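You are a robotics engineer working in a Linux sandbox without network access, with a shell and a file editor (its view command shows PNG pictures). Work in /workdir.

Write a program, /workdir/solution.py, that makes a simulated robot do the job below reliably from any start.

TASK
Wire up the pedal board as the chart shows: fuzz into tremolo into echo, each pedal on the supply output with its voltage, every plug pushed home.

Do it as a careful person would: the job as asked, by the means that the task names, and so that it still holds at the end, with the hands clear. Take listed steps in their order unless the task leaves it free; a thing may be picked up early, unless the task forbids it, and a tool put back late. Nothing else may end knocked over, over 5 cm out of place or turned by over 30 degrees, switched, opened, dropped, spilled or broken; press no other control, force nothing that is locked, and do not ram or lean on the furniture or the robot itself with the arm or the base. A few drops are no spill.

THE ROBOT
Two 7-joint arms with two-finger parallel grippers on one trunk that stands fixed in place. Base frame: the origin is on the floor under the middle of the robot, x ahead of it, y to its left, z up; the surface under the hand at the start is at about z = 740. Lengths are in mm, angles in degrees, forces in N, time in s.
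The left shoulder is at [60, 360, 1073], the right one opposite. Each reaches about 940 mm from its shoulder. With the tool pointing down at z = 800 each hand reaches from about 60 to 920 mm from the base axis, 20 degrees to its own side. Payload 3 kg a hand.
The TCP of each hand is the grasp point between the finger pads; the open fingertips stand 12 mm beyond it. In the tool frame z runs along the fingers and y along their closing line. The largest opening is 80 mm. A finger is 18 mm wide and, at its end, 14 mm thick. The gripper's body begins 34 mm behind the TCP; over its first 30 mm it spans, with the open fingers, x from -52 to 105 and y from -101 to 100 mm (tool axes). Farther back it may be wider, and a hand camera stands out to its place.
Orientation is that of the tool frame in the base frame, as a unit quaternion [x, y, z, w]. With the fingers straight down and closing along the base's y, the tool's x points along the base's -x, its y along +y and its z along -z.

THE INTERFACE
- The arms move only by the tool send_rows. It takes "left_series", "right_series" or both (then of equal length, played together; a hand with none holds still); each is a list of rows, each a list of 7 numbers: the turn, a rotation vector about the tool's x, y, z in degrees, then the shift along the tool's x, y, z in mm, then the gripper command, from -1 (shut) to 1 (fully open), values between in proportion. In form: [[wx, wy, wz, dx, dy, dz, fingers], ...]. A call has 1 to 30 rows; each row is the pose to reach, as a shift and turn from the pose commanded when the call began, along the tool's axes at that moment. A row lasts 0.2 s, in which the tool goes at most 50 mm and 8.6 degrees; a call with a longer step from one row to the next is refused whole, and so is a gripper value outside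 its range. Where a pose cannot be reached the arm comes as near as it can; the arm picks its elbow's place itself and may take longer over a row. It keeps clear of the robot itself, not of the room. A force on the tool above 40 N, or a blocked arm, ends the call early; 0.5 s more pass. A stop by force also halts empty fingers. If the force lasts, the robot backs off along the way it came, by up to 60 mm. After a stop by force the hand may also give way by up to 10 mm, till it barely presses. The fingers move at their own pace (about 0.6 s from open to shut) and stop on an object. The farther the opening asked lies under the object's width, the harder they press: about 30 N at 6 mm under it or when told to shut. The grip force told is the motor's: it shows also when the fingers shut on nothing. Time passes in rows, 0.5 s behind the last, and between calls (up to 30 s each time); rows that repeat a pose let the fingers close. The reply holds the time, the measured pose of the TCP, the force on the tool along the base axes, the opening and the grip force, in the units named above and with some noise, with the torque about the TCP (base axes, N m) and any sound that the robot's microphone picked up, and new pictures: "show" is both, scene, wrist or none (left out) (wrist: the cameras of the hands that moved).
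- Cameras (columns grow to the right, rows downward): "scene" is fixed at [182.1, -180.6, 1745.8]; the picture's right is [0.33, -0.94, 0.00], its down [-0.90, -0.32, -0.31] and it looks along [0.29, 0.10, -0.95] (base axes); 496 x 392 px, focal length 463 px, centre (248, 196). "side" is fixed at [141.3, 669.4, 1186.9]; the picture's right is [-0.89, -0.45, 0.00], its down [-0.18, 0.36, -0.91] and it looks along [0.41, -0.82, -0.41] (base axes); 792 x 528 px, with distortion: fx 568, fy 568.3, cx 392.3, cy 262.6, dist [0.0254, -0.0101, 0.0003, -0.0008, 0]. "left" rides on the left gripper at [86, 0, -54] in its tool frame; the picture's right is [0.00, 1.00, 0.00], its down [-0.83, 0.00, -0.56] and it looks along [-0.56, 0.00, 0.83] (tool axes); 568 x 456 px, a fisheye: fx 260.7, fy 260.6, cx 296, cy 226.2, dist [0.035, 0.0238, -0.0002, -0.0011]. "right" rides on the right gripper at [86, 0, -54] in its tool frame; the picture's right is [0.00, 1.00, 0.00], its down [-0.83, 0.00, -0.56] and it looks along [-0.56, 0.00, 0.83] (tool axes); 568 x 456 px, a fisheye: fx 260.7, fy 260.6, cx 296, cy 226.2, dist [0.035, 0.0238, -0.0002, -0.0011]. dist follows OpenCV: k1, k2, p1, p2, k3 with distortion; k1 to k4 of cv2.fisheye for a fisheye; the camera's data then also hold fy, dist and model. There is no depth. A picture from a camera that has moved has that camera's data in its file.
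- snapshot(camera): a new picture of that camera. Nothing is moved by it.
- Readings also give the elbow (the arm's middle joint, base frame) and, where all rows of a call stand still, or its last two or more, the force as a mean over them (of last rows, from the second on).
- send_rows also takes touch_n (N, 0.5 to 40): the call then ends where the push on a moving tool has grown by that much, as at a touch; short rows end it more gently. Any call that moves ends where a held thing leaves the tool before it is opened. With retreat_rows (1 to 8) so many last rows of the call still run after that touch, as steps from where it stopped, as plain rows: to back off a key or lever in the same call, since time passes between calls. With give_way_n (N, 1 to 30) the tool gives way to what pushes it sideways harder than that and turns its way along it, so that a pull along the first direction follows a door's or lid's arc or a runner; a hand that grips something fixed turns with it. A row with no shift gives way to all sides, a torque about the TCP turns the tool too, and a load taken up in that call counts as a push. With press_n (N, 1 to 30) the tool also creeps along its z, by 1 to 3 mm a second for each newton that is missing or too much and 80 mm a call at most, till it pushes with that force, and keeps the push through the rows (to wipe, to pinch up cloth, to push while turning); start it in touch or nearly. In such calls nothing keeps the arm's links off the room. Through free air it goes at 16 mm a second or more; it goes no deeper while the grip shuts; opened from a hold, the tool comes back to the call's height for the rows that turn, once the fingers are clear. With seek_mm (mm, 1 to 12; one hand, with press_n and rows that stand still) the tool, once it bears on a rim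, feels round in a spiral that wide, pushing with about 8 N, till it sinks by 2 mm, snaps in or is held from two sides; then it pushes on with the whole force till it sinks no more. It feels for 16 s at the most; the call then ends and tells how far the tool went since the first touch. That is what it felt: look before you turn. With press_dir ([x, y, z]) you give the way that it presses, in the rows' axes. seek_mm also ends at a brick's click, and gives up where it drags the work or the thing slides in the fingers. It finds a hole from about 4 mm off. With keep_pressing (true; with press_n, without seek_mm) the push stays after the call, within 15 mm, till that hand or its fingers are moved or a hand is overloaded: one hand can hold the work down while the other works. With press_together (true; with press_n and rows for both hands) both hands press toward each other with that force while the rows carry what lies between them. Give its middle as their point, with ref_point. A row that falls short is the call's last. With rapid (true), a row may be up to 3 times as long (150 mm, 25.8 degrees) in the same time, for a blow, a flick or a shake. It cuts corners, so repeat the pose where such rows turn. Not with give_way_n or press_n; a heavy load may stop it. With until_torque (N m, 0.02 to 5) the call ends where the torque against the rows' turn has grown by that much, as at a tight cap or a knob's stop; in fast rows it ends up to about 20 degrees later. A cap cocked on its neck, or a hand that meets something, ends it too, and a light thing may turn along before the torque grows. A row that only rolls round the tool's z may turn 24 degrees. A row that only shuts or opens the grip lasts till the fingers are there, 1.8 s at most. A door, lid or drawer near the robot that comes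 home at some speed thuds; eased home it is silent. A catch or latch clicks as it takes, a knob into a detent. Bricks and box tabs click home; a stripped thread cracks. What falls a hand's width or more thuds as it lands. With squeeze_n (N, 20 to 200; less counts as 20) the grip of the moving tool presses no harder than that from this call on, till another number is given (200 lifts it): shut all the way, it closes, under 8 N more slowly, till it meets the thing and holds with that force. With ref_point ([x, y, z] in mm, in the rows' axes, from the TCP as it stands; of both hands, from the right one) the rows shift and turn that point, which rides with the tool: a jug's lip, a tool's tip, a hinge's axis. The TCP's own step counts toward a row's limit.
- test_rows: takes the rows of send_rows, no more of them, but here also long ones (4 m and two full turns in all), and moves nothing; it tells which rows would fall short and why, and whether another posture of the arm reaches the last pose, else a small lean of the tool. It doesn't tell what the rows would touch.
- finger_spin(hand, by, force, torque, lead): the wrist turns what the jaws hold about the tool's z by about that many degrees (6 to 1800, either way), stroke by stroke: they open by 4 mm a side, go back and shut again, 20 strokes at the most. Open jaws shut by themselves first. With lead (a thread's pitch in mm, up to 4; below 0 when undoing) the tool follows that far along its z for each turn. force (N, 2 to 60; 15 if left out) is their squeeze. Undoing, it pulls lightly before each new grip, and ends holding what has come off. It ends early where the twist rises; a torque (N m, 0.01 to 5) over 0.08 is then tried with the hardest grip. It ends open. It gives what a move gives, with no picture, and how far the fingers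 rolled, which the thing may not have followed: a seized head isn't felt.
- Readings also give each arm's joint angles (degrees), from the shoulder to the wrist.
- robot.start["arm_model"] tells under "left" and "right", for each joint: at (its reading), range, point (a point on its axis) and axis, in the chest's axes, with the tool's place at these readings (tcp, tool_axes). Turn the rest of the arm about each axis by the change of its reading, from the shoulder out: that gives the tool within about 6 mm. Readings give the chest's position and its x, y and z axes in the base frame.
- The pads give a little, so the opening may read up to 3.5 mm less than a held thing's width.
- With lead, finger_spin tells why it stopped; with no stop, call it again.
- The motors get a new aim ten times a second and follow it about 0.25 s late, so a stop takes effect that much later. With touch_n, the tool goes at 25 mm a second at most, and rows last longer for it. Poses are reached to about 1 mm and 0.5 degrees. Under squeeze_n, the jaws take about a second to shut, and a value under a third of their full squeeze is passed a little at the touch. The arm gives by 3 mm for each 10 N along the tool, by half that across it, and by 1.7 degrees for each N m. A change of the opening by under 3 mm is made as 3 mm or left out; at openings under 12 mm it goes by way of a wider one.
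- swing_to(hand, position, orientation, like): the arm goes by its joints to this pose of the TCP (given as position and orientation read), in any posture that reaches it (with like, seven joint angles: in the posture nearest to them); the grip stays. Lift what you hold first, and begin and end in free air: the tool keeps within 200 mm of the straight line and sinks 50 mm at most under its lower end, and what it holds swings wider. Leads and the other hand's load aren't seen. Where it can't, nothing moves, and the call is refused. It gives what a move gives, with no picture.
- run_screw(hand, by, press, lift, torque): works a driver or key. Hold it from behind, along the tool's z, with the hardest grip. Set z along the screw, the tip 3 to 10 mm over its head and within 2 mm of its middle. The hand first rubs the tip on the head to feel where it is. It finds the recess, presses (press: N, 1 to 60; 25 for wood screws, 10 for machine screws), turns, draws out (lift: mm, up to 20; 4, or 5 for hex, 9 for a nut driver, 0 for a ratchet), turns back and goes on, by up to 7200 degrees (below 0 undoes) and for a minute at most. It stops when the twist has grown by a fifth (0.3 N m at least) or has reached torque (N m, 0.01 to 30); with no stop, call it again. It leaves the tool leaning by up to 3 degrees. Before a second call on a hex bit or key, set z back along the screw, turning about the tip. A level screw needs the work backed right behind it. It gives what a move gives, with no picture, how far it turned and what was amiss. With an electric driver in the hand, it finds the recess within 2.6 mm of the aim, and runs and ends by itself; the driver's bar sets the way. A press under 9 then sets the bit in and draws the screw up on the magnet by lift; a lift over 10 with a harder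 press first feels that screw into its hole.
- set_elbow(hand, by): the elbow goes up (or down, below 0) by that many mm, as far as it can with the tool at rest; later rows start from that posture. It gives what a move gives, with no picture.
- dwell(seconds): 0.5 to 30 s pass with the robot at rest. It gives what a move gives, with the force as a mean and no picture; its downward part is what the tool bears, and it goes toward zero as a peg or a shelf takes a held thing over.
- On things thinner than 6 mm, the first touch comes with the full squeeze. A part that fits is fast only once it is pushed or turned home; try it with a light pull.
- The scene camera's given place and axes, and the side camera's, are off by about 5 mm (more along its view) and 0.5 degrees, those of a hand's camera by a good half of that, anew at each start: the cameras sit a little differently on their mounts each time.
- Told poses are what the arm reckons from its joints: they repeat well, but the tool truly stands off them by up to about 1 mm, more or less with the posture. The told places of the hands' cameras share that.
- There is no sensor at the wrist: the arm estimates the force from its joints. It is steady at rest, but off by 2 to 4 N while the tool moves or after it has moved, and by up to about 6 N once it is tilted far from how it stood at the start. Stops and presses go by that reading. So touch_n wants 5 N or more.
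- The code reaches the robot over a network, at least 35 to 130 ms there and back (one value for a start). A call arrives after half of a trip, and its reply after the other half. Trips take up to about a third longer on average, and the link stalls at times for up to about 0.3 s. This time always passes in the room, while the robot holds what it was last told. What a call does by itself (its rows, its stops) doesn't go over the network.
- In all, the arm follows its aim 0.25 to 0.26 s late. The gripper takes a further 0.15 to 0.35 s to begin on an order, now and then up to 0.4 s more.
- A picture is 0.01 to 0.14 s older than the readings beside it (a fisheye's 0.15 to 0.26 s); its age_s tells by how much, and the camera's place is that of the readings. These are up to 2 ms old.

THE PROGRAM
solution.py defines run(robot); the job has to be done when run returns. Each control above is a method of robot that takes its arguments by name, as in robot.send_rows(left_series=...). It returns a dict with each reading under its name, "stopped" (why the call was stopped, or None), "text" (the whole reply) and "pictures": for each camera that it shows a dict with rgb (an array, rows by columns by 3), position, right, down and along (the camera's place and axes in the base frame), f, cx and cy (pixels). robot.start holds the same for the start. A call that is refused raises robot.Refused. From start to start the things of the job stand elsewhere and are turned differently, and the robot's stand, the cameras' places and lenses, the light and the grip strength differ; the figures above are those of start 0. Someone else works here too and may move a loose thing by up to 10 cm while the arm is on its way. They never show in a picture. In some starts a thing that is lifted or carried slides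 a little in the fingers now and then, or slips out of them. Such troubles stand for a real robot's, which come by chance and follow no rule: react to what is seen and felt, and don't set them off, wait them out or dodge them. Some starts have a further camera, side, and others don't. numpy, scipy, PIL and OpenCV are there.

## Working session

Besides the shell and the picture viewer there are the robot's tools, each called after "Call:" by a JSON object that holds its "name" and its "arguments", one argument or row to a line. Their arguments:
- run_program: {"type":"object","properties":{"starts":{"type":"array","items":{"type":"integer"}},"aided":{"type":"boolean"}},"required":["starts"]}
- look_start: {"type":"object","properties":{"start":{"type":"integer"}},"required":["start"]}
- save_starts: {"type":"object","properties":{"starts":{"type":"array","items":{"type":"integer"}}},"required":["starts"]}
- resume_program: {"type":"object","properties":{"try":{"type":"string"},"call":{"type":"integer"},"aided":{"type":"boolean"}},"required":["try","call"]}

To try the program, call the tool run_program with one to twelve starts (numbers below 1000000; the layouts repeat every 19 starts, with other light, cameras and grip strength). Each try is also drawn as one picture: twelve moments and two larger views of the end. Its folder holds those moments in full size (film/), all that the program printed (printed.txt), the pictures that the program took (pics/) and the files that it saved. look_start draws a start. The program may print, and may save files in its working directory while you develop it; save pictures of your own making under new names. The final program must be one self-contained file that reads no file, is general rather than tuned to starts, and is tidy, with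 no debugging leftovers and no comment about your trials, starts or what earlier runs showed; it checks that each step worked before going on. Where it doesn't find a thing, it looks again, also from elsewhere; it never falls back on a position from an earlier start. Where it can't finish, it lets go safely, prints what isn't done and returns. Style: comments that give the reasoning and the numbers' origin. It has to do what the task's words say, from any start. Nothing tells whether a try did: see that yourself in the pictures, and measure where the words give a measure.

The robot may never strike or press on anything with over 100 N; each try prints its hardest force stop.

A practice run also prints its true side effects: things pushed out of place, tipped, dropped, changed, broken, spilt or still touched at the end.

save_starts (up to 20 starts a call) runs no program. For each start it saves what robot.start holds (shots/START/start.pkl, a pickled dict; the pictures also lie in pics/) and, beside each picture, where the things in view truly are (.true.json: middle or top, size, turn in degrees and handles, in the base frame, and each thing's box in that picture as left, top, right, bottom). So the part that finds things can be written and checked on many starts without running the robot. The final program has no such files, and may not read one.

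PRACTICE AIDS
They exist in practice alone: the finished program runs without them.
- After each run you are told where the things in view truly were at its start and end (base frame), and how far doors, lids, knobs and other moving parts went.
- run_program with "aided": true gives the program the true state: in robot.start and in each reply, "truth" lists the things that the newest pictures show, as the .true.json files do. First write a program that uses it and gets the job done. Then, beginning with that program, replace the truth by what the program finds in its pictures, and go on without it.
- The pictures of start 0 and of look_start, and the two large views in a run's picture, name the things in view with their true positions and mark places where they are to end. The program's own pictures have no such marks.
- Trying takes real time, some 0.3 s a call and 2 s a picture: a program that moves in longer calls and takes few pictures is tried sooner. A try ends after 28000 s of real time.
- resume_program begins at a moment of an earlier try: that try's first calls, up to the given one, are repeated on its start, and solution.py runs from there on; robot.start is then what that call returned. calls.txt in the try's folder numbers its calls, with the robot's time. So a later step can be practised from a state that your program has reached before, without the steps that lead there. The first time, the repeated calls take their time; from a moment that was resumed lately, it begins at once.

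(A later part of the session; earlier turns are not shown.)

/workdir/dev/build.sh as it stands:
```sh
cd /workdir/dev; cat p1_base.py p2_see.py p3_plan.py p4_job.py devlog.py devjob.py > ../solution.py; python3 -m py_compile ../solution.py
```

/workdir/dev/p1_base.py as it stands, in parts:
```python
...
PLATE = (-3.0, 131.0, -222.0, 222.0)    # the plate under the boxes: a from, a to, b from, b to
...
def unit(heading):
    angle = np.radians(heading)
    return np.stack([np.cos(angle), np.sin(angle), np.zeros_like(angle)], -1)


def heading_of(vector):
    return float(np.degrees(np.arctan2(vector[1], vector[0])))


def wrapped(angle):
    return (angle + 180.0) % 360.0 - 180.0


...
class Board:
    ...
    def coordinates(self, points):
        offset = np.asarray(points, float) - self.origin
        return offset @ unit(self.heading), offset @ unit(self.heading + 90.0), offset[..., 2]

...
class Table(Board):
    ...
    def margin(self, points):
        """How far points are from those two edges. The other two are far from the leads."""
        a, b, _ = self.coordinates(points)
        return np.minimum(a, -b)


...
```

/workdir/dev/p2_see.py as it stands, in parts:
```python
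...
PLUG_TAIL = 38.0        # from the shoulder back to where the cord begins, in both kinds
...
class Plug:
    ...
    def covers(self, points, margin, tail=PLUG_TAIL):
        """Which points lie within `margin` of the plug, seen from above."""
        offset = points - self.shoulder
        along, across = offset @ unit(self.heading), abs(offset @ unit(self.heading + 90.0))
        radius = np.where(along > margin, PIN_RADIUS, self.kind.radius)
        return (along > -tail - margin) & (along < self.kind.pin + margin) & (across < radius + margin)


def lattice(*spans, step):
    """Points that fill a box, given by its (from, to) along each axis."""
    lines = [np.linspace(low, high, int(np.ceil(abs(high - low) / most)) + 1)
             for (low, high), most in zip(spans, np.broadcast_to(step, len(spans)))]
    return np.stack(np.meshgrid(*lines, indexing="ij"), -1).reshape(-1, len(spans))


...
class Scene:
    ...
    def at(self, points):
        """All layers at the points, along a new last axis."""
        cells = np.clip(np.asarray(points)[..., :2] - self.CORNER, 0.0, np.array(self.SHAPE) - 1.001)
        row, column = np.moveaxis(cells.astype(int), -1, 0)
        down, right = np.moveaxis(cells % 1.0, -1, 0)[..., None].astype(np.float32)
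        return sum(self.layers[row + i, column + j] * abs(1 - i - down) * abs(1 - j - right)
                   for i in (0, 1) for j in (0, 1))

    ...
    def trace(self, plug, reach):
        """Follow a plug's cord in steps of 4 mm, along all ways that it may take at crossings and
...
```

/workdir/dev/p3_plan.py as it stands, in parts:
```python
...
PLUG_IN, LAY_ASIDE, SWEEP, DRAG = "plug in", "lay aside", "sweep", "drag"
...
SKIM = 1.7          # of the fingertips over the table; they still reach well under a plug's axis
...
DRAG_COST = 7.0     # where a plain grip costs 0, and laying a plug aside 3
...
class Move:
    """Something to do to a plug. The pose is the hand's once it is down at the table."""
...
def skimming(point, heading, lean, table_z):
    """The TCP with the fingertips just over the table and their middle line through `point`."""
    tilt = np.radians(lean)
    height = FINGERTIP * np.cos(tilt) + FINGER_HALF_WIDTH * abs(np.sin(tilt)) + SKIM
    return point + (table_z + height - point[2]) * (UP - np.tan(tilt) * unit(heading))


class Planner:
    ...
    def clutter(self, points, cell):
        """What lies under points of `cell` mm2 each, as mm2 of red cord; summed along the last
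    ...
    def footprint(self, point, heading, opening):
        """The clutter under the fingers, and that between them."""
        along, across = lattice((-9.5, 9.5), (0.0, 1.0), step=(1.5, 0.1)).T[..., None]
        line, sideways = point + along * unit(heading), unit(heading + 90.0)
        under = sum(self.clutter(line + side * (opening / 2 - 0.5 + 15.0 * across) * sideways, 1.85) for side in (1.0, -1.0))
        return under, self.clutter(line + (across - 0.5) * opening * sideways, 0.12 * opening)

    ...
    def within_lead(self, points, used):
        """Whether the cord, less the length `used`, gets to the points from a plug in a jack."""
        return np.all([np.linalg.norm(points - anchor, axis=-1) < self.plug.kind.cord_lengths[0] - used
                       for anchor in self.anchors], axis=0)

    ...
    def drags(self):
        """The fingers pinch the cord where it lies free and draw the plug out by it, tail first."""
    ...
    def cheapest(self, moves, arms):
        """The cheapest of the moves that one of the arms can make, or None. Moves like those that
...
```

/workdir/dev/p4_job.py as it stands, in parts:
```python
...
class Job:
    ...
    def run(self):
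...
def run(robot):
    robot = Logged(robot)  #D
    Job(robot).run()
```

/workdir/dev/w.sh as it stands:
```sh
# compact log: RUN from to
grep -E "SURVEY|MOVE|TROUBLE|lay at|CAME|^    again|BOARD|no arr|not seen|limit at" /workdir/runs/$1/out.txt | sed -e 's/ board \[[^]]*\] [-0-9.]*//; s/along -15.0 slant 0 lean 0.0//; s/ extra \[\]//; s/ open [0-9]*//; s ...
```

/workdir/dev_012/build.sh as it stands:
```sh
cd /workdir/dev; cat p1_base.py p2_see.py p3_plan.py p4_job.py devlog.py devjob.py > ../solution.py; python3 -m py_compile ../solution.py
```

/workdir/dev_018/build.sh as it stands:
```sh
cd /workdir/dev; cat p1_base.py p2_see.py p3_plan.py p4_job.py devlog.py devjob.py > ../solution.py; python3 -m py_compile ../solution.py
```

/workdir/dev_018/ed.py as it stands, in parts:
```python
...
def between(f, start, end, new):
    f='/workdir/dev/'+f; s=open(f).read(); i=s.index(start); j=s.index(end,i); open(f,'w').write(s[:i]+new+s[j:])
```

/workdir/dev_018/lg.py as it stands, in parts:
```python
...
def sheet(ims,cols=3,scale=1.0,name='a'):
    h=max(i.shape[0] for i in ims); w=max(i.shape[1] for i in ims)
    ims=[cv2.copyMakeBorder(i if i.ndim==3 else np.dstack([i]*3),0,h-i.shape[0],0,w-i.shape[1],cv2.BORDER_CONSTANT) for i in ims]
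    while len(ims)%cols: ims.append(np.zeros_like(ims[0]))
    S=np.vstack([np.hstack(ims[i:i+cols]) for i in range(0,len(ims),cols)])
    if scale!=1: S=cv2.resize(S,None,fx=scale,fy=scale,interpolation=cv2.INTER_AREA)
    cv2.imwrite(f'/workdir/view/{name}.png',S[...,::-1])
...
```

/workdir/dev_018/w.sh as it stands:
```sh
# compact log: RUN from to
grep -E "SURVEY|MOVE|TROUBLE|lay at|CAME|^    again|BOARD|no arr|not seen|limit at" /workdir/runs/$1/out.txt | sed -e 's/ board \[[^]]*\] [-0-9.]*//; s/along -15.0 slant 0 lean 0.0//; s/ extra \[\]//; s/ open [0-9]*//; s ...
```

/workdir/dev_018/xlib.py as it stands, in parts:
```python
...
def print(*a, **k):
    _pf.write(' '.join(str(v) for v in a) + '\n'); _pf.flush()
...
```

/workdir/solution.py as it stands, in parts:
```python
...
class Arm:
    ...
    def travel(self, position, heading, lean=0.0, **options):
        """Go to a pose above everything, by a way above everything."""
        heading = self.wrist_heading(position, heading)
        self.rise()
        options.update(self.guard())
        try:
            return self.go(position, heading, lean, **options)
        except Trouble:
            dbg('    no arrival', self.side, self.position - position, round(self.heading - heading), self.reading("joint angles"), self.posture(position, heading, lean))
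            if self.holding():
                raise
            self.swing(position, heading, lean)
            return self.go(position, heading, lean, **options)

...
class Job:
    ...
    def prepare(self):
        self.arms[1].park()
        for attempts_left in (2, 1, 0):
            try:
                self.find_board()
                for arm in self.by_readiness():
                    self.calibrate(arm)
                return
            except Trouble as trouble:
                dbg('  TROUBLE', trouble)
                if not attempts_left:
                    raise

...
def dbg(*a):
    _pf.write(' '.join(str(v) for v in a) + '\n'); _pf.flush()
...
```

View /workdir/view/a.png

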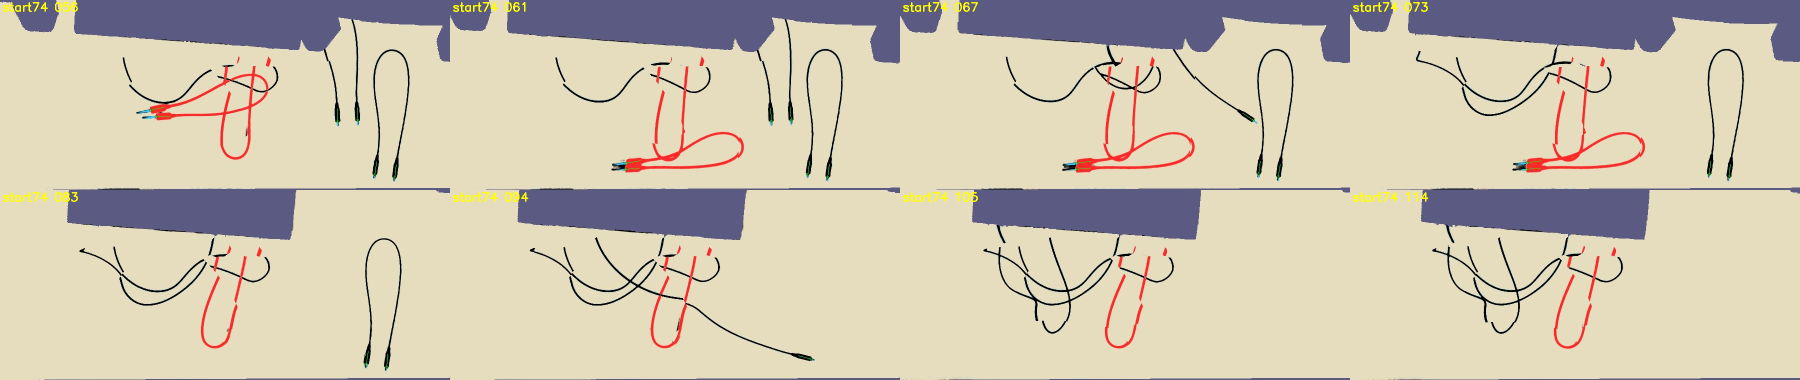

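```bash
cd /workdir/dev; ls ../runs/021_start74/film; sed -n 205,222p ../runs/021_start74/calls.txt | cut -c1-200; cat lg.py; cat mkres.py; cat ed.py
```

```text
00_0s.png
01_52s.png
02_123s.png
03_202s.png
04_332s.png
05_513s.png
06_709s.png
07_936s.png
08_1160s.png
09_1427s.png
10_1760s.png
11_2145s.png
205 658.8 s send_rows
206 662.5 s send_rows
207 664.3 s send_rows
208 666.0 s send_rows
209 668.2 s send_rows
210 672.8 s send_rows
211 677.3 s send_rows
212 681.7 s send_rows
213 683.0 s send_rows
214 684.8 s send_rows
215 686.2 s send_rows
216 688.9 s send_rows
217 691.3 s send_rows
218 693.8 s send_rows
219 696.6 s send_rows
220 700.5 s send_rows
221 703.1 s send_rows
222 706.2 s send_rows
import pickle,glob,sys,numpy as np,cv2
def load(run):
    out=[]
    with open(f'/workdir/runs/{run}/log.pks','rb') as f:
        while True:
            try: out.append(pickle.load(f))
            except EOFError: break
    return out
def pic(e): return next(iter(e[2]['pictures'].values()))
def side(e): return next(iter(e[2]['pictures']))
def sheet(ims,cols=3,scale=1.0,name='a'):
    h=max(i.shape[0] for i in ims); w=max(i.shape[1] for i in ims)
    ims=[cv2.copyMakeBorder(i if i.ndim==3 else np.dstack([i]*3),0,h-i.shape[0],0,w-i.shape[1],cv2.BORDER_CONSTANT) for i in ims]
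    while len(ims)%cols: ims.append(np.zeros_like(ims[0]))
    S=np.vstack([np.hstack(ims[i:i+cols]) for i in range(0,len(ims),cols)])
    if scale!=1: S=cv2.resize(S,None,fx=scale,fy=scale,interpolation=cv2.INTER_AREA)
    cv2.imwrite(f'/workdir/view/{name}.png',S[...,::-1])
if __name__=='__main__':
    L=load(sys.argv[1])
    if len(sys.argv)<3: print([(i,e[0],side(e)[0],e[1]) for i,e in enumerate(L)]); sys.exit()
    ims=[]
    for i in map(int,sys.argv[2].split(',')):
        im=np.ascontiguousarray(pic(L[i])['rgb'][::-1,::-1] if side(L[i]) in('left','right') else pic(L[i])['rgb']); cv2.putText(im,f'{i} {L[i][0]}',(5,20),0,0.6,(255,255,0),2); ims.append(im)
    sheet(ims,int(sys.argv[3]) if len(sys.argv)>3 else 3,float(sys.argv[4]) if len(sys.argv)>4 else 1)
import sys,pickle,os; sys.path.insert(0,'/workdir/dev')
from lg import *
run,i,code=sys.argv[1],int(sys.argv[2]),open(sys.argv[3]).read()
e=load(run)[i]; st=pickle.load(open('/workdir/shots/0/start.pkl','rb'))
spec=dict(start={'arm_model':st['arm_model'],'chest position':st['chest position']},extra=e[3],side=side(e),code=code)
src=open('/workdir/dev/devres.py').read().replace("_pickle.load(open('/workdir/dev/resume.pkl', 'rb'))","_pickle.loads(%r)"%pickle.dumps(spec))
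os.system('sh /workdir/dev/build.sh'); open('/workdir/solution.py','a').write(src); print('call',e[1],e[0],e[3]['plugged'])
def sub(f, old, new):
    f='/workdir/dev/'+f; s=open(f).read(); assert s.count(old)==1,(f,old[:60],s.count(old)); open(f,'w').write(s.replace(old,new))
def between(f, start, end, new):
    f='/workdir/dev/'+f; s=open(f).read(); i=s.index(start); j=s.index(end,i); open(f,'w').write(s[:i]+new+s[j:])
```

```bash
cd /workdir/runs; grep -H -E "MOVE.* (drag|sweep) " 0{18,19,20,21}_*/out.txt | sed -e 's/out.txt: *MOVE//' | cut -c1-170
```

```text
018_start15/ 274 right sweep power (-56,168,92) -> fuzz 9 V cost 8.4 along -13.0 slant -90 lean 20.0 open 0 [-74.   0.   0.]
018_start15/ 566 right drag patch (-172,130,96) -> tremolo OUT cost 9.6 along -98.0 slant -150 lean 0.0 open 16 [ -70.8 -114.8    0. ]
018_start15/ 925 left drag power (-184,141,132) -> tremolo 18 V cost 8.0 along -58.0 slant -177 lean 0.0 open 16 [ 30.7 -32.9   0. ]
018_start16/ 374 right sweep power (-66,66,93) -> fuzz 9 V cost 8.1 along -13.0 slant -90 lean 10.0 open 0 [-64.    2.5   0. ]
018_start16/ 528 right sweep power (-125,60,108) -> fuzz 9 V cost 8.6 along -13.0 slant -125 lean 0.0 open 0 [-40.8  16.5   0. ]
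018_start16/ 578 right drag power (-161,67,114) -> fuzz 9 V cost 8.7 along -118.0 slant -160 lean 0.0 open 16 [-109.3 -118.3    0. ]
018_start16/ 637 right drag power (-160,66,113) -> fuzz 9 V cost 9.5 along -118.0 slant 14 lean 0.0 open 16 [-107.9 -117.4    0. ]
018_start17/ 386 right drag patch (-169,85,100) -> tremolo OUT cost 8.6 along -78.0 slant 0 lean 0.0 open 16 [-94.6 -92.4   0. ]
018_start23/ 233 right sweep power (-55,64,100) -> fuzz 9 V cost 8.4 along -13.0 slant -90 lean 20.0 open 0 [-70.8 -21.6   0. ]
018_start23/ 401 right drag power (-166,21,126) -> fuzz 9 V cost 9.2 along -98.0 slant -163 lean 0.0 open 16 [-100.4  -87.7    0. ]
018_start23/ 698 left drag patch (-235,5,87) -> tremolo OUT cost 9.8 along -98.0 slant -155 lean 0.0 open 16 [ 95.5 -30.4   0. ]
018_start23/ 1226 right drag power (-18,48,-63) -> echo 12 V cost 10.1 along -98.0 slant 90 lean 0.0 open 16 [-115.3   53.6    0. ]
018_start24/ 382 right sweep power (-73,232,82) -> fuzz 9 V cost 4.9 along -13.0 slant -90 lean 0.0 open 0 [-53.7   5.9   0. ]
018_start26/ 167 right sweep power (-96,0,76) -> supply 9 V cost 4.8 along -13.0 slant -55 lean 0.0 open 0 [-31.5 -12.7   0. ]
018_start26/ 458 right drag patch (-198,73,108) -> tremolo OUT cost 9.8 along -118.0 slant -153 lean 0.0 open 16 [  19.1 -121.6    0. ]
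018_start27/ 334 right sweep power (-56,34,91) -> supply 9 V cost 8.3 along -13.0 slant -90 lean 20.0 open 0 [-64.   -2.5   0. ]
018_start27/ 908 right drag power (-26,-47,16) -> fuzz 9 V cost 9.5 along -98.0 slant 101 lean 0.0 open 16 [-87.3  -2.2   0. ]
018_start31/ 277 right sweep power (-38,105,70) -> fuzz 9 V cost 8.8 along -13.0 slant -75 lean 20.0 open 0 [-84.   -1.8   0. ]
018_start31/ 382 right sweep power (-127,124,91) -> fuzz 9 V cost 4.5 along -13.0 slant -55 lean 10.0 open 0 [-32.7 -29.4   0. ]
019_start42/ 302 right sweep power (-54,66,112) -> tremolo 18 V cost 4.8 along -13.0 slant -105 lean 20.0 open 0 [-72.  -17.3   0. ]
019_start42/ 470 right drag patch (-228,31,95) -> tremolo OUT cost 8.7 along -78.0 slant 1 lean 0.0 open 16 [110.5  20.5   0. ]
019_start46/ 335 right sweep power (-58,40,115) -> tremolo 18 V cost 4.9 along -13.0 slant -105 lean 20.0 open 0 [-72.6 -14.4   0. ]
019_start52/ 1336 left sweep power (-100,34,76) -> supply 12 V cost 6.3 along -13.0 slant -75 lean 0.0 open 0 [-34.    0.3   0. ]
019_start53/ 624 right sweep power (-60,174,121) -> tremolo 18 V cost 5.1 along -13.0 slant -125 lean 20.0 open 0 [-63.7   6.4   0. ]
021_start62/ 443 right sweep power (-74,232,78) -> tremolo 18 V cost 3.7 along -13.0 slant -90 lean 0.0 open 0 [-43.2   8.2   0. ]
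021_start63/ 399 left sweep power (-51,13,108) -> echo 12 V cost 7.0 along 14.75 slant -90 lean 20.0 open 0 [-80.6 -23.5   0. ]
021_start63/ 544 left sweep power (-77,-65,76) -> echo 12 V cost 8.1 along -26.0 slant -90 lean 10.0 open 0 [-80.9  22.4   0. ]
021_start63/ 612 left sweep power (-76,-64,76) -> echo 12 V cost 9.7 along -13.0 slant -90 lean 0.0 open 0 [-78.1  21.6   0. ]
021_start63/ 684 left sweep power (-78,-61,83) -> echo 12 V cost 10.6 along -13.0 slant 75 lean -20.0 open 0 [-76.6  34.5   0. ]
021_start63/ 1637 right drag power (-147,-400,-101) -> fuzz 9 V cost 8.8 along -158.0 slant -162 lean 0.0 open 16 [-55.  115.3   0. ]
021_start64/ 264 right sweep power (-82,-15,81) -> tremolo 18 V cost 7.7 along -13.0 slant -90 lean 0.0 open 0 [-43.6   5.9   0. ]
021_start66/ 408 right sweep power (-78,85,85) -> tremolo 18 V cost 5.3 along -13.0 slant -90 lean 0.0 open 0 [-44.    0.6   0. ]
021_start67/ 597 right sweep power (-98,177,107) -> supply 18 V cost 4.8 along -13.0 slant -125 lean 0.0 open 0 [-33.7   4.7   0. ]
021_start69/ 306 right sweep power (-36,107,80) -> echo 12 V cost 4.8 along -13.0 slant -75 lean 20.0 open 0 [-82.4 -16.4   0. ]
021_start72/ 316 right drag patch (-172,136,100) -> tremolo OUT cost 10.0 along -98.0 slant -147 lean 0.0 open 16 [ -74.2 -116.4    0. ]
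021_start72/ 487 left sweep power (-59,172,114) -> tremolo 18 V cost 4.9 along -13.0 slant -105 lean 20.0 open 0 [-73.4  -9.3   0. ]
021_start73/ 369 right sweep power (-64,64,109) -> tremolo 18 V cost 4.8 along -13.0 slant -105 lean 20.0 open 0 [-64.    1.4   0. ]
021_start74/ 453 right drag patch (-147,61,104) -> tremolo OUT cost 9.8 along -98.0 slant -166 lean 0.0 open 16 [-121.3  -92.5    0. ]
021_start74/ 656 right drag patch (-245,-34,102) -> tremolo OUT cost 10.5 along -138.0 slant -158 lean 0.0 open 16 [ 92.2 275.2   0. ]
```

```bash
cd /workdir/dev; cat > ba.py <<'E'
# before/after survey maps of moves matching a pattern
import sys,re,glob,cv2,numpy as np
from lg import sheet
pat=sys.argv[1]; ims=[]
for f in sorted(sum((glob.glob(f'/workdir/runs/{r}*/out.txt') for r in sys.argv[2].split(',')),[])):
    L=open(f).read().split('\n'); run=f.split('/')[-2]
    for i,l in enumerate(L):
        if l.startswith('  MOVE') and re.search(pat,l):
            b=[x for x in L[:i] if x.startswith('SURVEY')][-1].split()[3]; a=[x for x in L[i:] if x.startswith('SURVEY')]
            if not a: continue
            print(run,l[:130])
            for k in (b,a[0].split()[3]):
                im=cv2.imread(f'/workdir/runs/{run}/scene{int(k):03d}.jpg')[...,::-1]
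                m=((im[...,0].astype(int)-im[...,1])>120)&(im[...,0]>200); ys,xs=np.nonzero(m); cx=int(np.median(xs)) if len(xs) else im.shape[1]//2
                W=560; x0=max(0,min(cx-W//2-60,im.shape[1]-W)); im=np.ascontiguousarray(im[-340:,x0:x0+W]); cv2.putText(im,f'{run[4:]} {k}',(5,22),0,0.8,(255,255,0),2); ims.append(im)
sheet(ims,4,float(sys.argv[3]) if len(sys.argv)>3 else 0.7)
E
python3 ba.py "drag patch" 018,019,021
```

```text
018_start15   MOVE 566 right drag patch (-172,130,96) -> tremolo OUT cost 9.6 along -98.0 slant -150 lean 0.0 open 16 [ -70.8 -114.8    0. ]
018_start17   MOVE 386 right drag patch (-169,85,100) -> tremolo OUT cost 8.6 along -78.0 slant 0 lean 0.0 open 16 [-94.6 -92.4   0. ]
018_start23   MOVE 698 left drag patch (-235,5,87) -> tremolo OUT cost 9.8 along -98.0 slant -155 lean 0.0 open 16 [ 95.5 -30.4   0. ]
018_start26   MOVE 458 right drag patch (-198,73,108) -> tremolo OUT cost 9.8 along -118.0 slant -153 lean 0.0 open 16 [  19.1 -121.6    0. ]
019_start42   MOVE 470 right drag patch (-228,31,95) -> tremolo OUT cost 8.7 along -78.0 slant 1 lean 0.0 open 16 [110.5  20.5   0. ]
021_start72   MOVE 316 right drag patch (-172,136,100) -> tremolo OUT cost 10.0 along -98.0 slant -147 lean 0.0 open 16 [ -74.2 -116.4    0. ]
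021_start74   MOVE 453 right drag patch (-147,61,104) -> tremolo OUT cost 9.8 along -98.0 slant -166 lean 0.0 open 16 [-121.3  -92.5    0. ]
021_start74   MOVE 656 right drag patch (-245,-34,102) -> tremolo OUT cost 10.5 along -138.0 slant -158 lean 0.0 open 16 [ 92.2 275.2   0. ]
```

View /workdir/view/a.png

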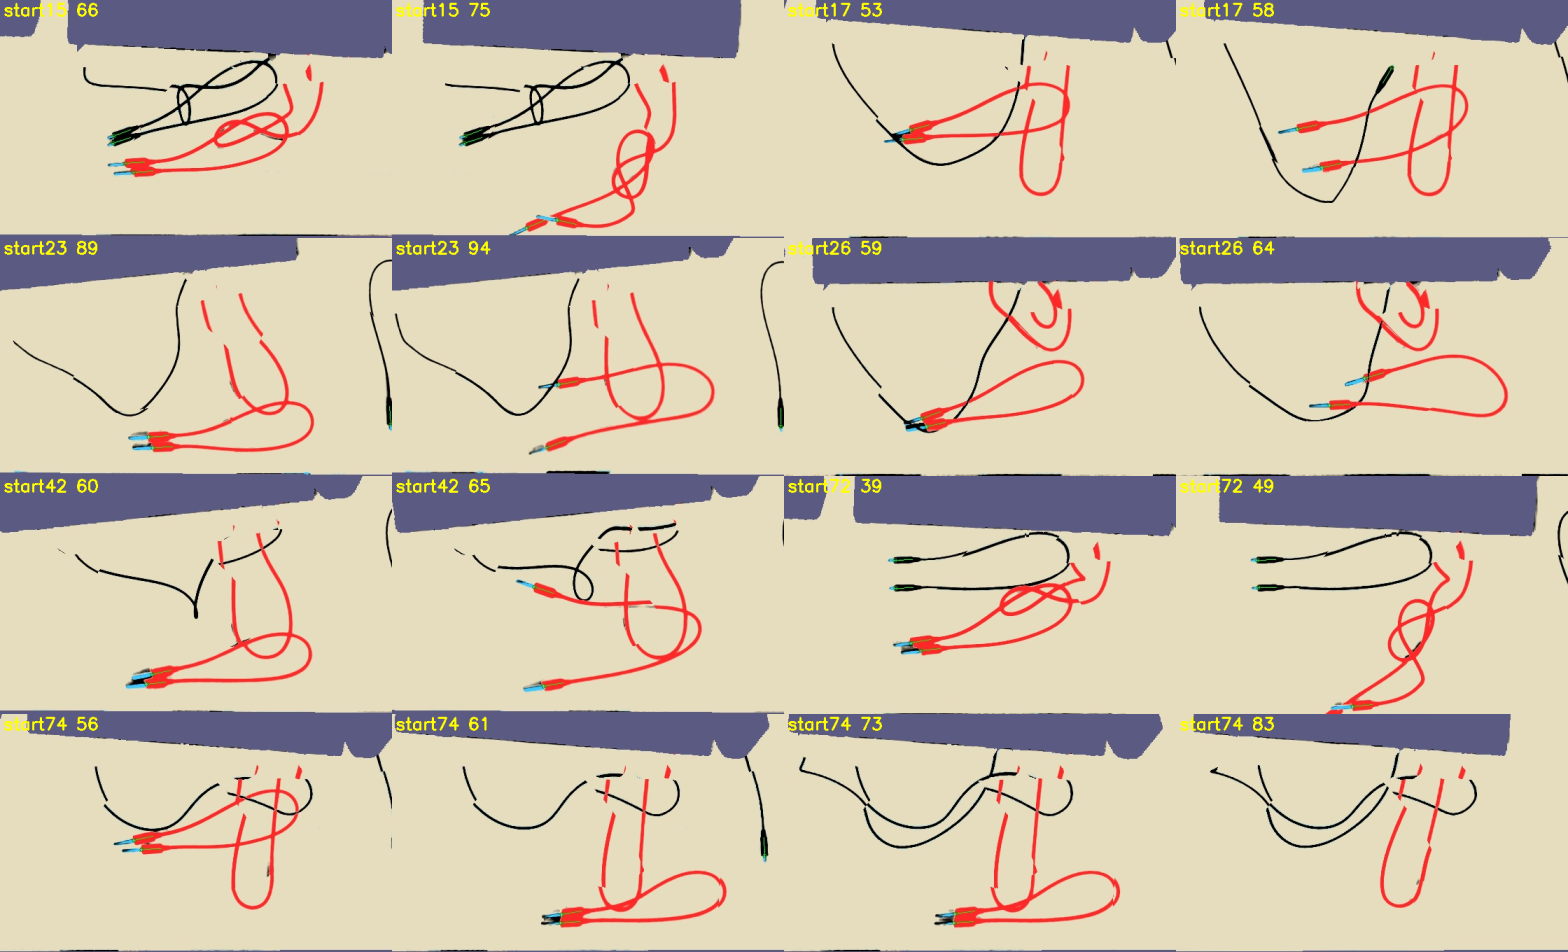

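```bash
cd /workdir/dev; cat > /tmp/e.py <<'E'
from ed import *
between('p3_plan.py','    def drags(self):','    def cheapest(self','''    def drags(self):
        """The fingers pinch the cord where it lies free and draw the plug out by it. A limp cord
        turns the plug tail first; a stiff one shifts it as it lies, along with any plug in its way."""
        plug, kind, scene = self.plug, self.plug.kind, self.job.scene
        tail, axis = plug.point(-PLUG_TAIL), plug.point(np.linspace(-PLUG_TAIL, kind.pin, 8))
        along, across = lattice((-PLUG_TAIL, kind.pin), (-25.0, 25.0), step=3.0).T
        pulls = []
        for way, pull in itertools.product(self.board.heading + np.arange(0.0, 360.0, 15.0), (45.0, 80.0, 120.0)):
            drawn = Plug(kind, tail + (pull - PLUG_TAIL) * unit(way), way + 180.0)
            a, b, _ = self.board.coordinates(drawn.point(-PLUG_TAIL))
            too_near = max(a + 130.0, 0.0) * (abs(b) < PLATE[3] + 130.0)
            pulls.append((drawn, too_near / 20.0 + self.clutter(drawn.point(along, across), 9.0) / 200.0
                          + abs(wrapped(drawn.heading - plug.heading)) / 90.0))
        for length, points, headings, costs in scene.trace(plug, 241.0):
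            point = np.r_[points[0], self.table_z]
            if length % 20.0 or scene.at(point)[kind.layer] < 0.5:
                continue
            crowding = sum(self.footprint(point, headings[0], 16.0)) - 20.0 * kind.cord_radius ** 2 / 1.4
            for drawn, cost in pulls:
                push = (drawn.point(-PLUG_TAIL - length) - point) * [1.0, 1.0, 0.0]
                if abs(wrapped(heading_of(push) - heading_of(point - tail))) > 100.0:
                    continue    # the cord would be pushed, and might go anywhere
                lane = axis + np.linspace(0.05, 1.0, 20)[:, None, None] * push
                swept = [other.shoulder + 1.2 * push for other in self.others if other.covers(lane, kind.radius - 2.0).any()]
                if (self.job.table.margin([point + push, plug.shoulder + push, drawn.shoulder, *swept]).min() > 50.0
                        and self.within_lead(point + push, length + 25.0)):
                    cost += (DRAG_COST + 4.0 * len(swept) + (length + np.linalg.norm(push)) / 200.0
                             + costs[0] / 20.0 + max(crowding, 0.0) / 10.0)
                    for heading in (headings[0], headings[0] + 180.0):
                        # A cord is so thin that the fingertips have to bear on the table.
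                        position = skimming(point, heading, 0.0, self.table_z - SKIM - 1.0)
                        yield Move(cost, DRAG, position, heading, 0.0, 16.0, -PLUG_TAIL - length, push)

''')
E
python3 /tmp/e.py 2>&1 || (cp /tmp/e.py ./_e.py; python3 _e.py); for r in 63 72; do echo == $r; sh w.sh 021_start$r 1 70 140 | sed -e 's/ | o (-[0-9]*,-[34][0-9][0-9],[^)]*) (-[0-9]*,-[34][0-9][0-9],[^)]*)//g'; done
```

```text
Traceback (most recent call last):
  File "/tmp/e.py", line 1, in <module>
    from ed import *
ModuleNotFoundError: No module named 'ed'
== 63
S 27 a (-221,109,127) (-191,135,126) | o (-90,4,103) -? | a (-10
 M left lay aside patch (-70,173,60) -> tremolo IN cost 4.0 along -15.0 slant -30 lean 0.0 
    lay at (-127,247,30)
S 37 a (-221,111,127) (-190,136,125) | o (-90,4,102) -? | a (-12
 M left plug in patch (-121,203,68) -> tremolo IN cost 0.5  
S 48 a (-221,-64,150) (-206,-53,142) | o (-74,-55,113) (-51,13,10
 M left plug in patch (-157,173,83) -> fuzz OUT cost 0.5  
S 59 a (-204,-87,-177)0.45 (-138,-88,-3)0.53 | o (-74,-56,113) (-
 M left sweep power (-51,13,108) -> echo 12 V cost 7.0 along 14.75 slant -90 lean 20.0 [-80.6 -23.5   0. ]
S 69 a (-204,-87,-177)?0.45 (-138,-89,-4)0.52 | o (-74,-56,113) 
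 M left lay aside power (-76,-3,135) -> echo 12 V cost 3.9 along -15.0 slant -165 lean 10.0 
    lay at (-152,-12,150)
S 79 a (-204,-87,178)0.45 (-138,-89,-4)?0.52 | o (-75,-62,77)0.60
 M left sweep power (-77,-65,76) -> echo 12 V cost 8.1 along -26.0 slant -90 lean 10.0 [-80.9  22.4   0. ]
  TROUBLE the fingers came down on something
S 89 a (-204,-87,178)?0.45 (-138,-89,-4)?0.52 | o (-75,-64,77)0.6
 M left sweep power (-76,-64,76) -> echo 12 V cost 9.7 along -13.0 slant -90 lean 0.0 [-78.1  21.6   0. ]
  TROUBLE the fingers came down on something
S 99 a (-204,-85,155)0.52 (-138,-89,-4)?0.52 | o (-75,-64,77)0.68
 M left sweep power (-78,-61,83) -> echo 12 V cost 10.6 along -13.0 slant 75 lean -20.0 [-76.6  34.5   0. ]
  TROUBLE the fingers came down on something
S 109 a (-204,-85,155)?0.52 (-138,-89,-4)?0.52 | o (-76,-64,76)0
 M left lay aside power (-76,-63,76) -> echo 12 V cost 10.9 along -15.0 slant -45 lean 10.0 
    lay at (-107,47,30)
    no arrival left [ 21.1 -73.    5.4] 1 [ 63.1  21.8 -16.8 128.5  -7.   28.5  82.2] [ 41.4  13.9  -1.  141.3 -23.9  22.7  90. ]
  TROUBLE the left hand did not arrive: stopped in row 3 (left hand): the force on the tool changed by as much as was asked; the commanded p
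S 119 a (-219,-81,165) (-193,-22,121) | o (-59,-55,29)0.52 (-156,
 M left lay aside power (-62,-58,3) -> echo 12 V cost 5.9 along -22.0 slant 0 lean 10.0 
    lay at (-85,40,0)
S 124 a (-228,-86,173) (-178,2,117) | o (-73,41,6) (-152,-5,168) 
 M right plug in power (-75,41,7) -> echo 12 V cost 0.0  
S 130 a (-229,-87,173) (-178,1,116) | o (-153,-2,-168)
 M right plug in power (-149,-1,-168) -> supply 12 V cost 5.5  
    lay at (-144,79,0)
S 136 a (-229,-90,176) (-174,12,112) | o (-139,84,-3)
 M right plug in power (-141,84,-3) -> supply 12 V cost 0.0  
S 142 a (-229,-89,177) (-174,12,112)
 M right plug in patch (-224,-89,177) -> tremolo OUT cost 0.2  
S 148 a (-174,14,112)
 M right plug in patch (-172,11,112) -> echo IN cost 3.0 along -15.0 slant -15 lean 0.0 
    no arrival right [-14.4 -71.4  -2.4] 76 [ 53.2  15.3  -3.9 136.5   2.6  28.1 -26.7] [ 52.6  22.9   0.  123.2   0.   33.9  55.1]
  TROUBLE the right hand did not arrive: stopped in row 7 (right hand): the force on the tool changed by as much as was asked; the commanded
S 158 a (-173,18,98)
 M left lay aside patch (-172,15,100) -> echo IN cost 3.8 along -15.0 slant 165 lean 0.0 
    lay at (-199,35,90)
    no arrival left [ 13.1 -10.4   3.9] -2 [ 26.9  10.9  19.8 145.7  -9.5  24.  -39. ] [ 48.5   9.    0.  148.6   0.   22.4 -44. ]
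  TROUBLE the left hand did not arrive: stopped in row 2 (left hand): the force on the tool changed by as much as was asked; the commanded p
S 168 a (-174,22,93) extra ['(-175,-25,137)']
 M left lay aside patch (-173,18,93) -> echo IN cost 4.8 along 15.0 slant -180 lean 0.0 
    lay at (-200,55,90)
S 173 a (-194,56,88)
 M right plug in patch (-194,52,89) -> echo IN cost 0.1  
S 179 o (-98,-388,-166) (-108,-349,-166) extra ['(-35,-26,-84)']
 M right plug in power (-107,-348,-166) -> tremolo 18 V cost 0.1  
S 185 o (-118,-392,-177) extra ['(-63,-229,-122)', '(-34,-27,-82)']
 M right plug in power (-117,-391,-177) -> supply 18 V cost 1.1  
S 191 o (-135,-406,-91) (-148,-400,-100) extra ['(-34,-27,-79)']
 M right drag power (-147,-400,-101) -> fuzz 9 V cost 8.8 along -158.0 slant -162 lean 0.0 [-55.  115.3   0. ]
S 196 o (-152,-359,-79) (-151,-285,-68) extra ['(-35,-29,-80)']
 M left plug in power (-154,-357,-79) -> fuzz 9 V cost 0.0  
S 202 o (-160,-229,-93)
 M right plug in power (-159,-225,-94) -> supply 9 V cost 0.5 along -15.0 slant 15 lean 0.0 
== 72
S 27 a (-149,231,104) (-188,222,105) | o (-96,163,95) (-56,166,93) | o (-187,-355,-168) (-194,-315,-16
 M left plug in patch (-149,232,105) -> tremolo IN cost 0.0  
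S 33 a (-206,213,107) | o (-96,165,92) (-56,168,94) | a (-186,12
 M right plug in patch (-205,213,106) -> fuzz OUT cost 0.2  
S 39 o (-96,164,94) (-57,167,94) | a (-184,124,99) (-173,138,102
 M right drag patch (-172,136,100) -> tremolo OUT cost 10.0 along -98.0 slant -147 lean 0.0 [ -74.2 -116.4    0. ]
S 49 o (-96,163,92) (-57,166,95) | a (-185,123,99)? (-259,21,98)
 M left lay aside power (-97,163,94) -> tremolo 18 V cost 4.4 along -15.0 slant -150 lean 10.0 
    lay at (-152,227,150)
S 59 o (-149,231,126) (-59,171,115) | a (-184,124,99)? (-259,22,
 M left sweep power (-59,172,114) -> tremolo 18 V cost 4.9 along -13.0 slant -105 lean 20.0 [-73.4  -9.3   0. ]
S 69 o (-145,234,102) (-124,169,121) | a (-185,124,99)? (-260,22
 M left plug in power (-144,234,102) -> tremolo 18 V cost 0.0  
S 80 o (-135,158,87) | a (-184,125,99)? (-259,23,98)
 M left plug in power (-135,158,86) -> supply 18 V cost 0.0  
S 91 o (-156,-393,-171) (-150,-432,-172) | a (-184,124,99)? (-259,22,98)
 M left lay aside patch (-257,19,94) -> tremolo OUT cost 6.2 along -34.0 slant -180 lean 0.0 
    lay at (-199,55,90)
S 101 o (-156,-393,-171) (-151,-433,-171) | a (-211,97,86) (-200,54,90)?
 M left plug in patch (-211,95,87) -> tremolo OUT cost 0.5  
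S 112 o (-158,-392,-172) (-154,-432,-172) | a (-200,56,89)?
 M left plug in power (-194,-312,-169) -> fuzz 9 V cost 0.0  
S 123 o (-159,-392,-172) (-154,-432,-172) | o (-184,-362,-119) | a (-201,56,89)?
 M left plug in power (-184,-359,-118) -> supply 9 V cost 0.4 along -15.0 slant 0 lean 10.0 
S 134 o (-159,-392,-172) (-154,-432,-172) | a (-201,56,89)?
 M right plug in power (-157,-391,-171) -> echo 12 V cost 0.0  
S 145 o (-150,-393,-80) | a (-201,56,89)? extra ['(-125,42,-163)']
 M right plug in power (-149,-392,-79) -> supply 12 V cost 0.4 along -15.0 slant 0 lean 10.0 
S 156 a (-200,55,89)?
  TROUBLE no loose plug is in sight and within reach
S 165 a (-201,56,89)?
  TROUBLE no loose plug is in sight and within reach
    again tremolo OUT 11.7 [-14.2   0.2   6.2] yaw -1 tilt 91 [-3.1  2.1  3.3]
  CAME OUT tremolo OUT
    no arrival right [ 3.9 -0.6 -1.1] 0 [ 26.5  27.2  11.  116.6 -22.1  30.8  57.3] [ 38.3  26.1  -0.6 117.9 -12.9  29.   50.9]
S 177 a (-150,-747,-47) (-148,-301,87) extra ['(-18,-120,62)', '(-87,58,112)', '(-124,46,-166)']
 M left plug in patch (-149,-300,87) -> tremolo OUT cost 0.7 along -15.0 slant 15 lean 0.0 
S 183 a (-85,-409,-63) extra ['(-88,58,112)']
 M right plug in patch (-86,-408,-63) -> echo IN cost 0.5  
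```

```bash
cd /workdir/dev; rm -f _e.py; grep -n "along with any plug" p3_plan.py; cat > final.py <<'E'
# builds the final solution.py from p1..p4 without the development lines
import re,py_compile,sys
src=''.join(open(f'/workdir/dev/{p}.py').read() for p in ('p1_base','p2_see','p3_plan','p4_job'))
lines=[l for l in src.split('\n') if not (l.rstrip().endswith('#D') or 'dbg(' in l)]
out='\n'.join(lines).rstrip('\n')+'\n'
out=out.replace('''            except Trouble as trouble:
                if not attempts_left:''','''            except Trouble:
                if not attempts_left:''')
path=sys.argv[1] if len(sys.argv)>1 else '/workdir/solution.py'
open(path,'w').write(out); py_compile.compile(path,doraise=True); print(len(lines),'lines; longest',max(map(len,lines)))
E
python3 final.py /tmp/final.py; python3 -m pyflakes /tmp/final.py 2>&1 | head; grep -nE "robot\.tag|self\.note|truth|print\(" /tmp/final.py; sh build.sh; cp -r /workdir/dev /workdir/dev_022
```

```text
203:        turns the plug tail first; a stiff one shifts it as it lies, along with any plug in its way."""
1629 lines; longest 132
python3.13: No module named pyflakes
889:    def footprint(self, point, heading, opening):
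934:            under, between = self.footprint(point, plug.heading + slant, opening)
968:                             + self.footprint(point, way, 0.0)[0] / 40.0 + min(in_the_way / 400.0, 4.0))
990:            crowding = sum(self.footprint(point, headings[0], 16.0)) - 20.0 * kind.cord_radius ** 2 / 1.4
1618:            print(f"Giving up: {trouble}.")
1624:        print("Not done: " + "; ".join(undone) if undone else "All five leads are plugged in and home.")
```

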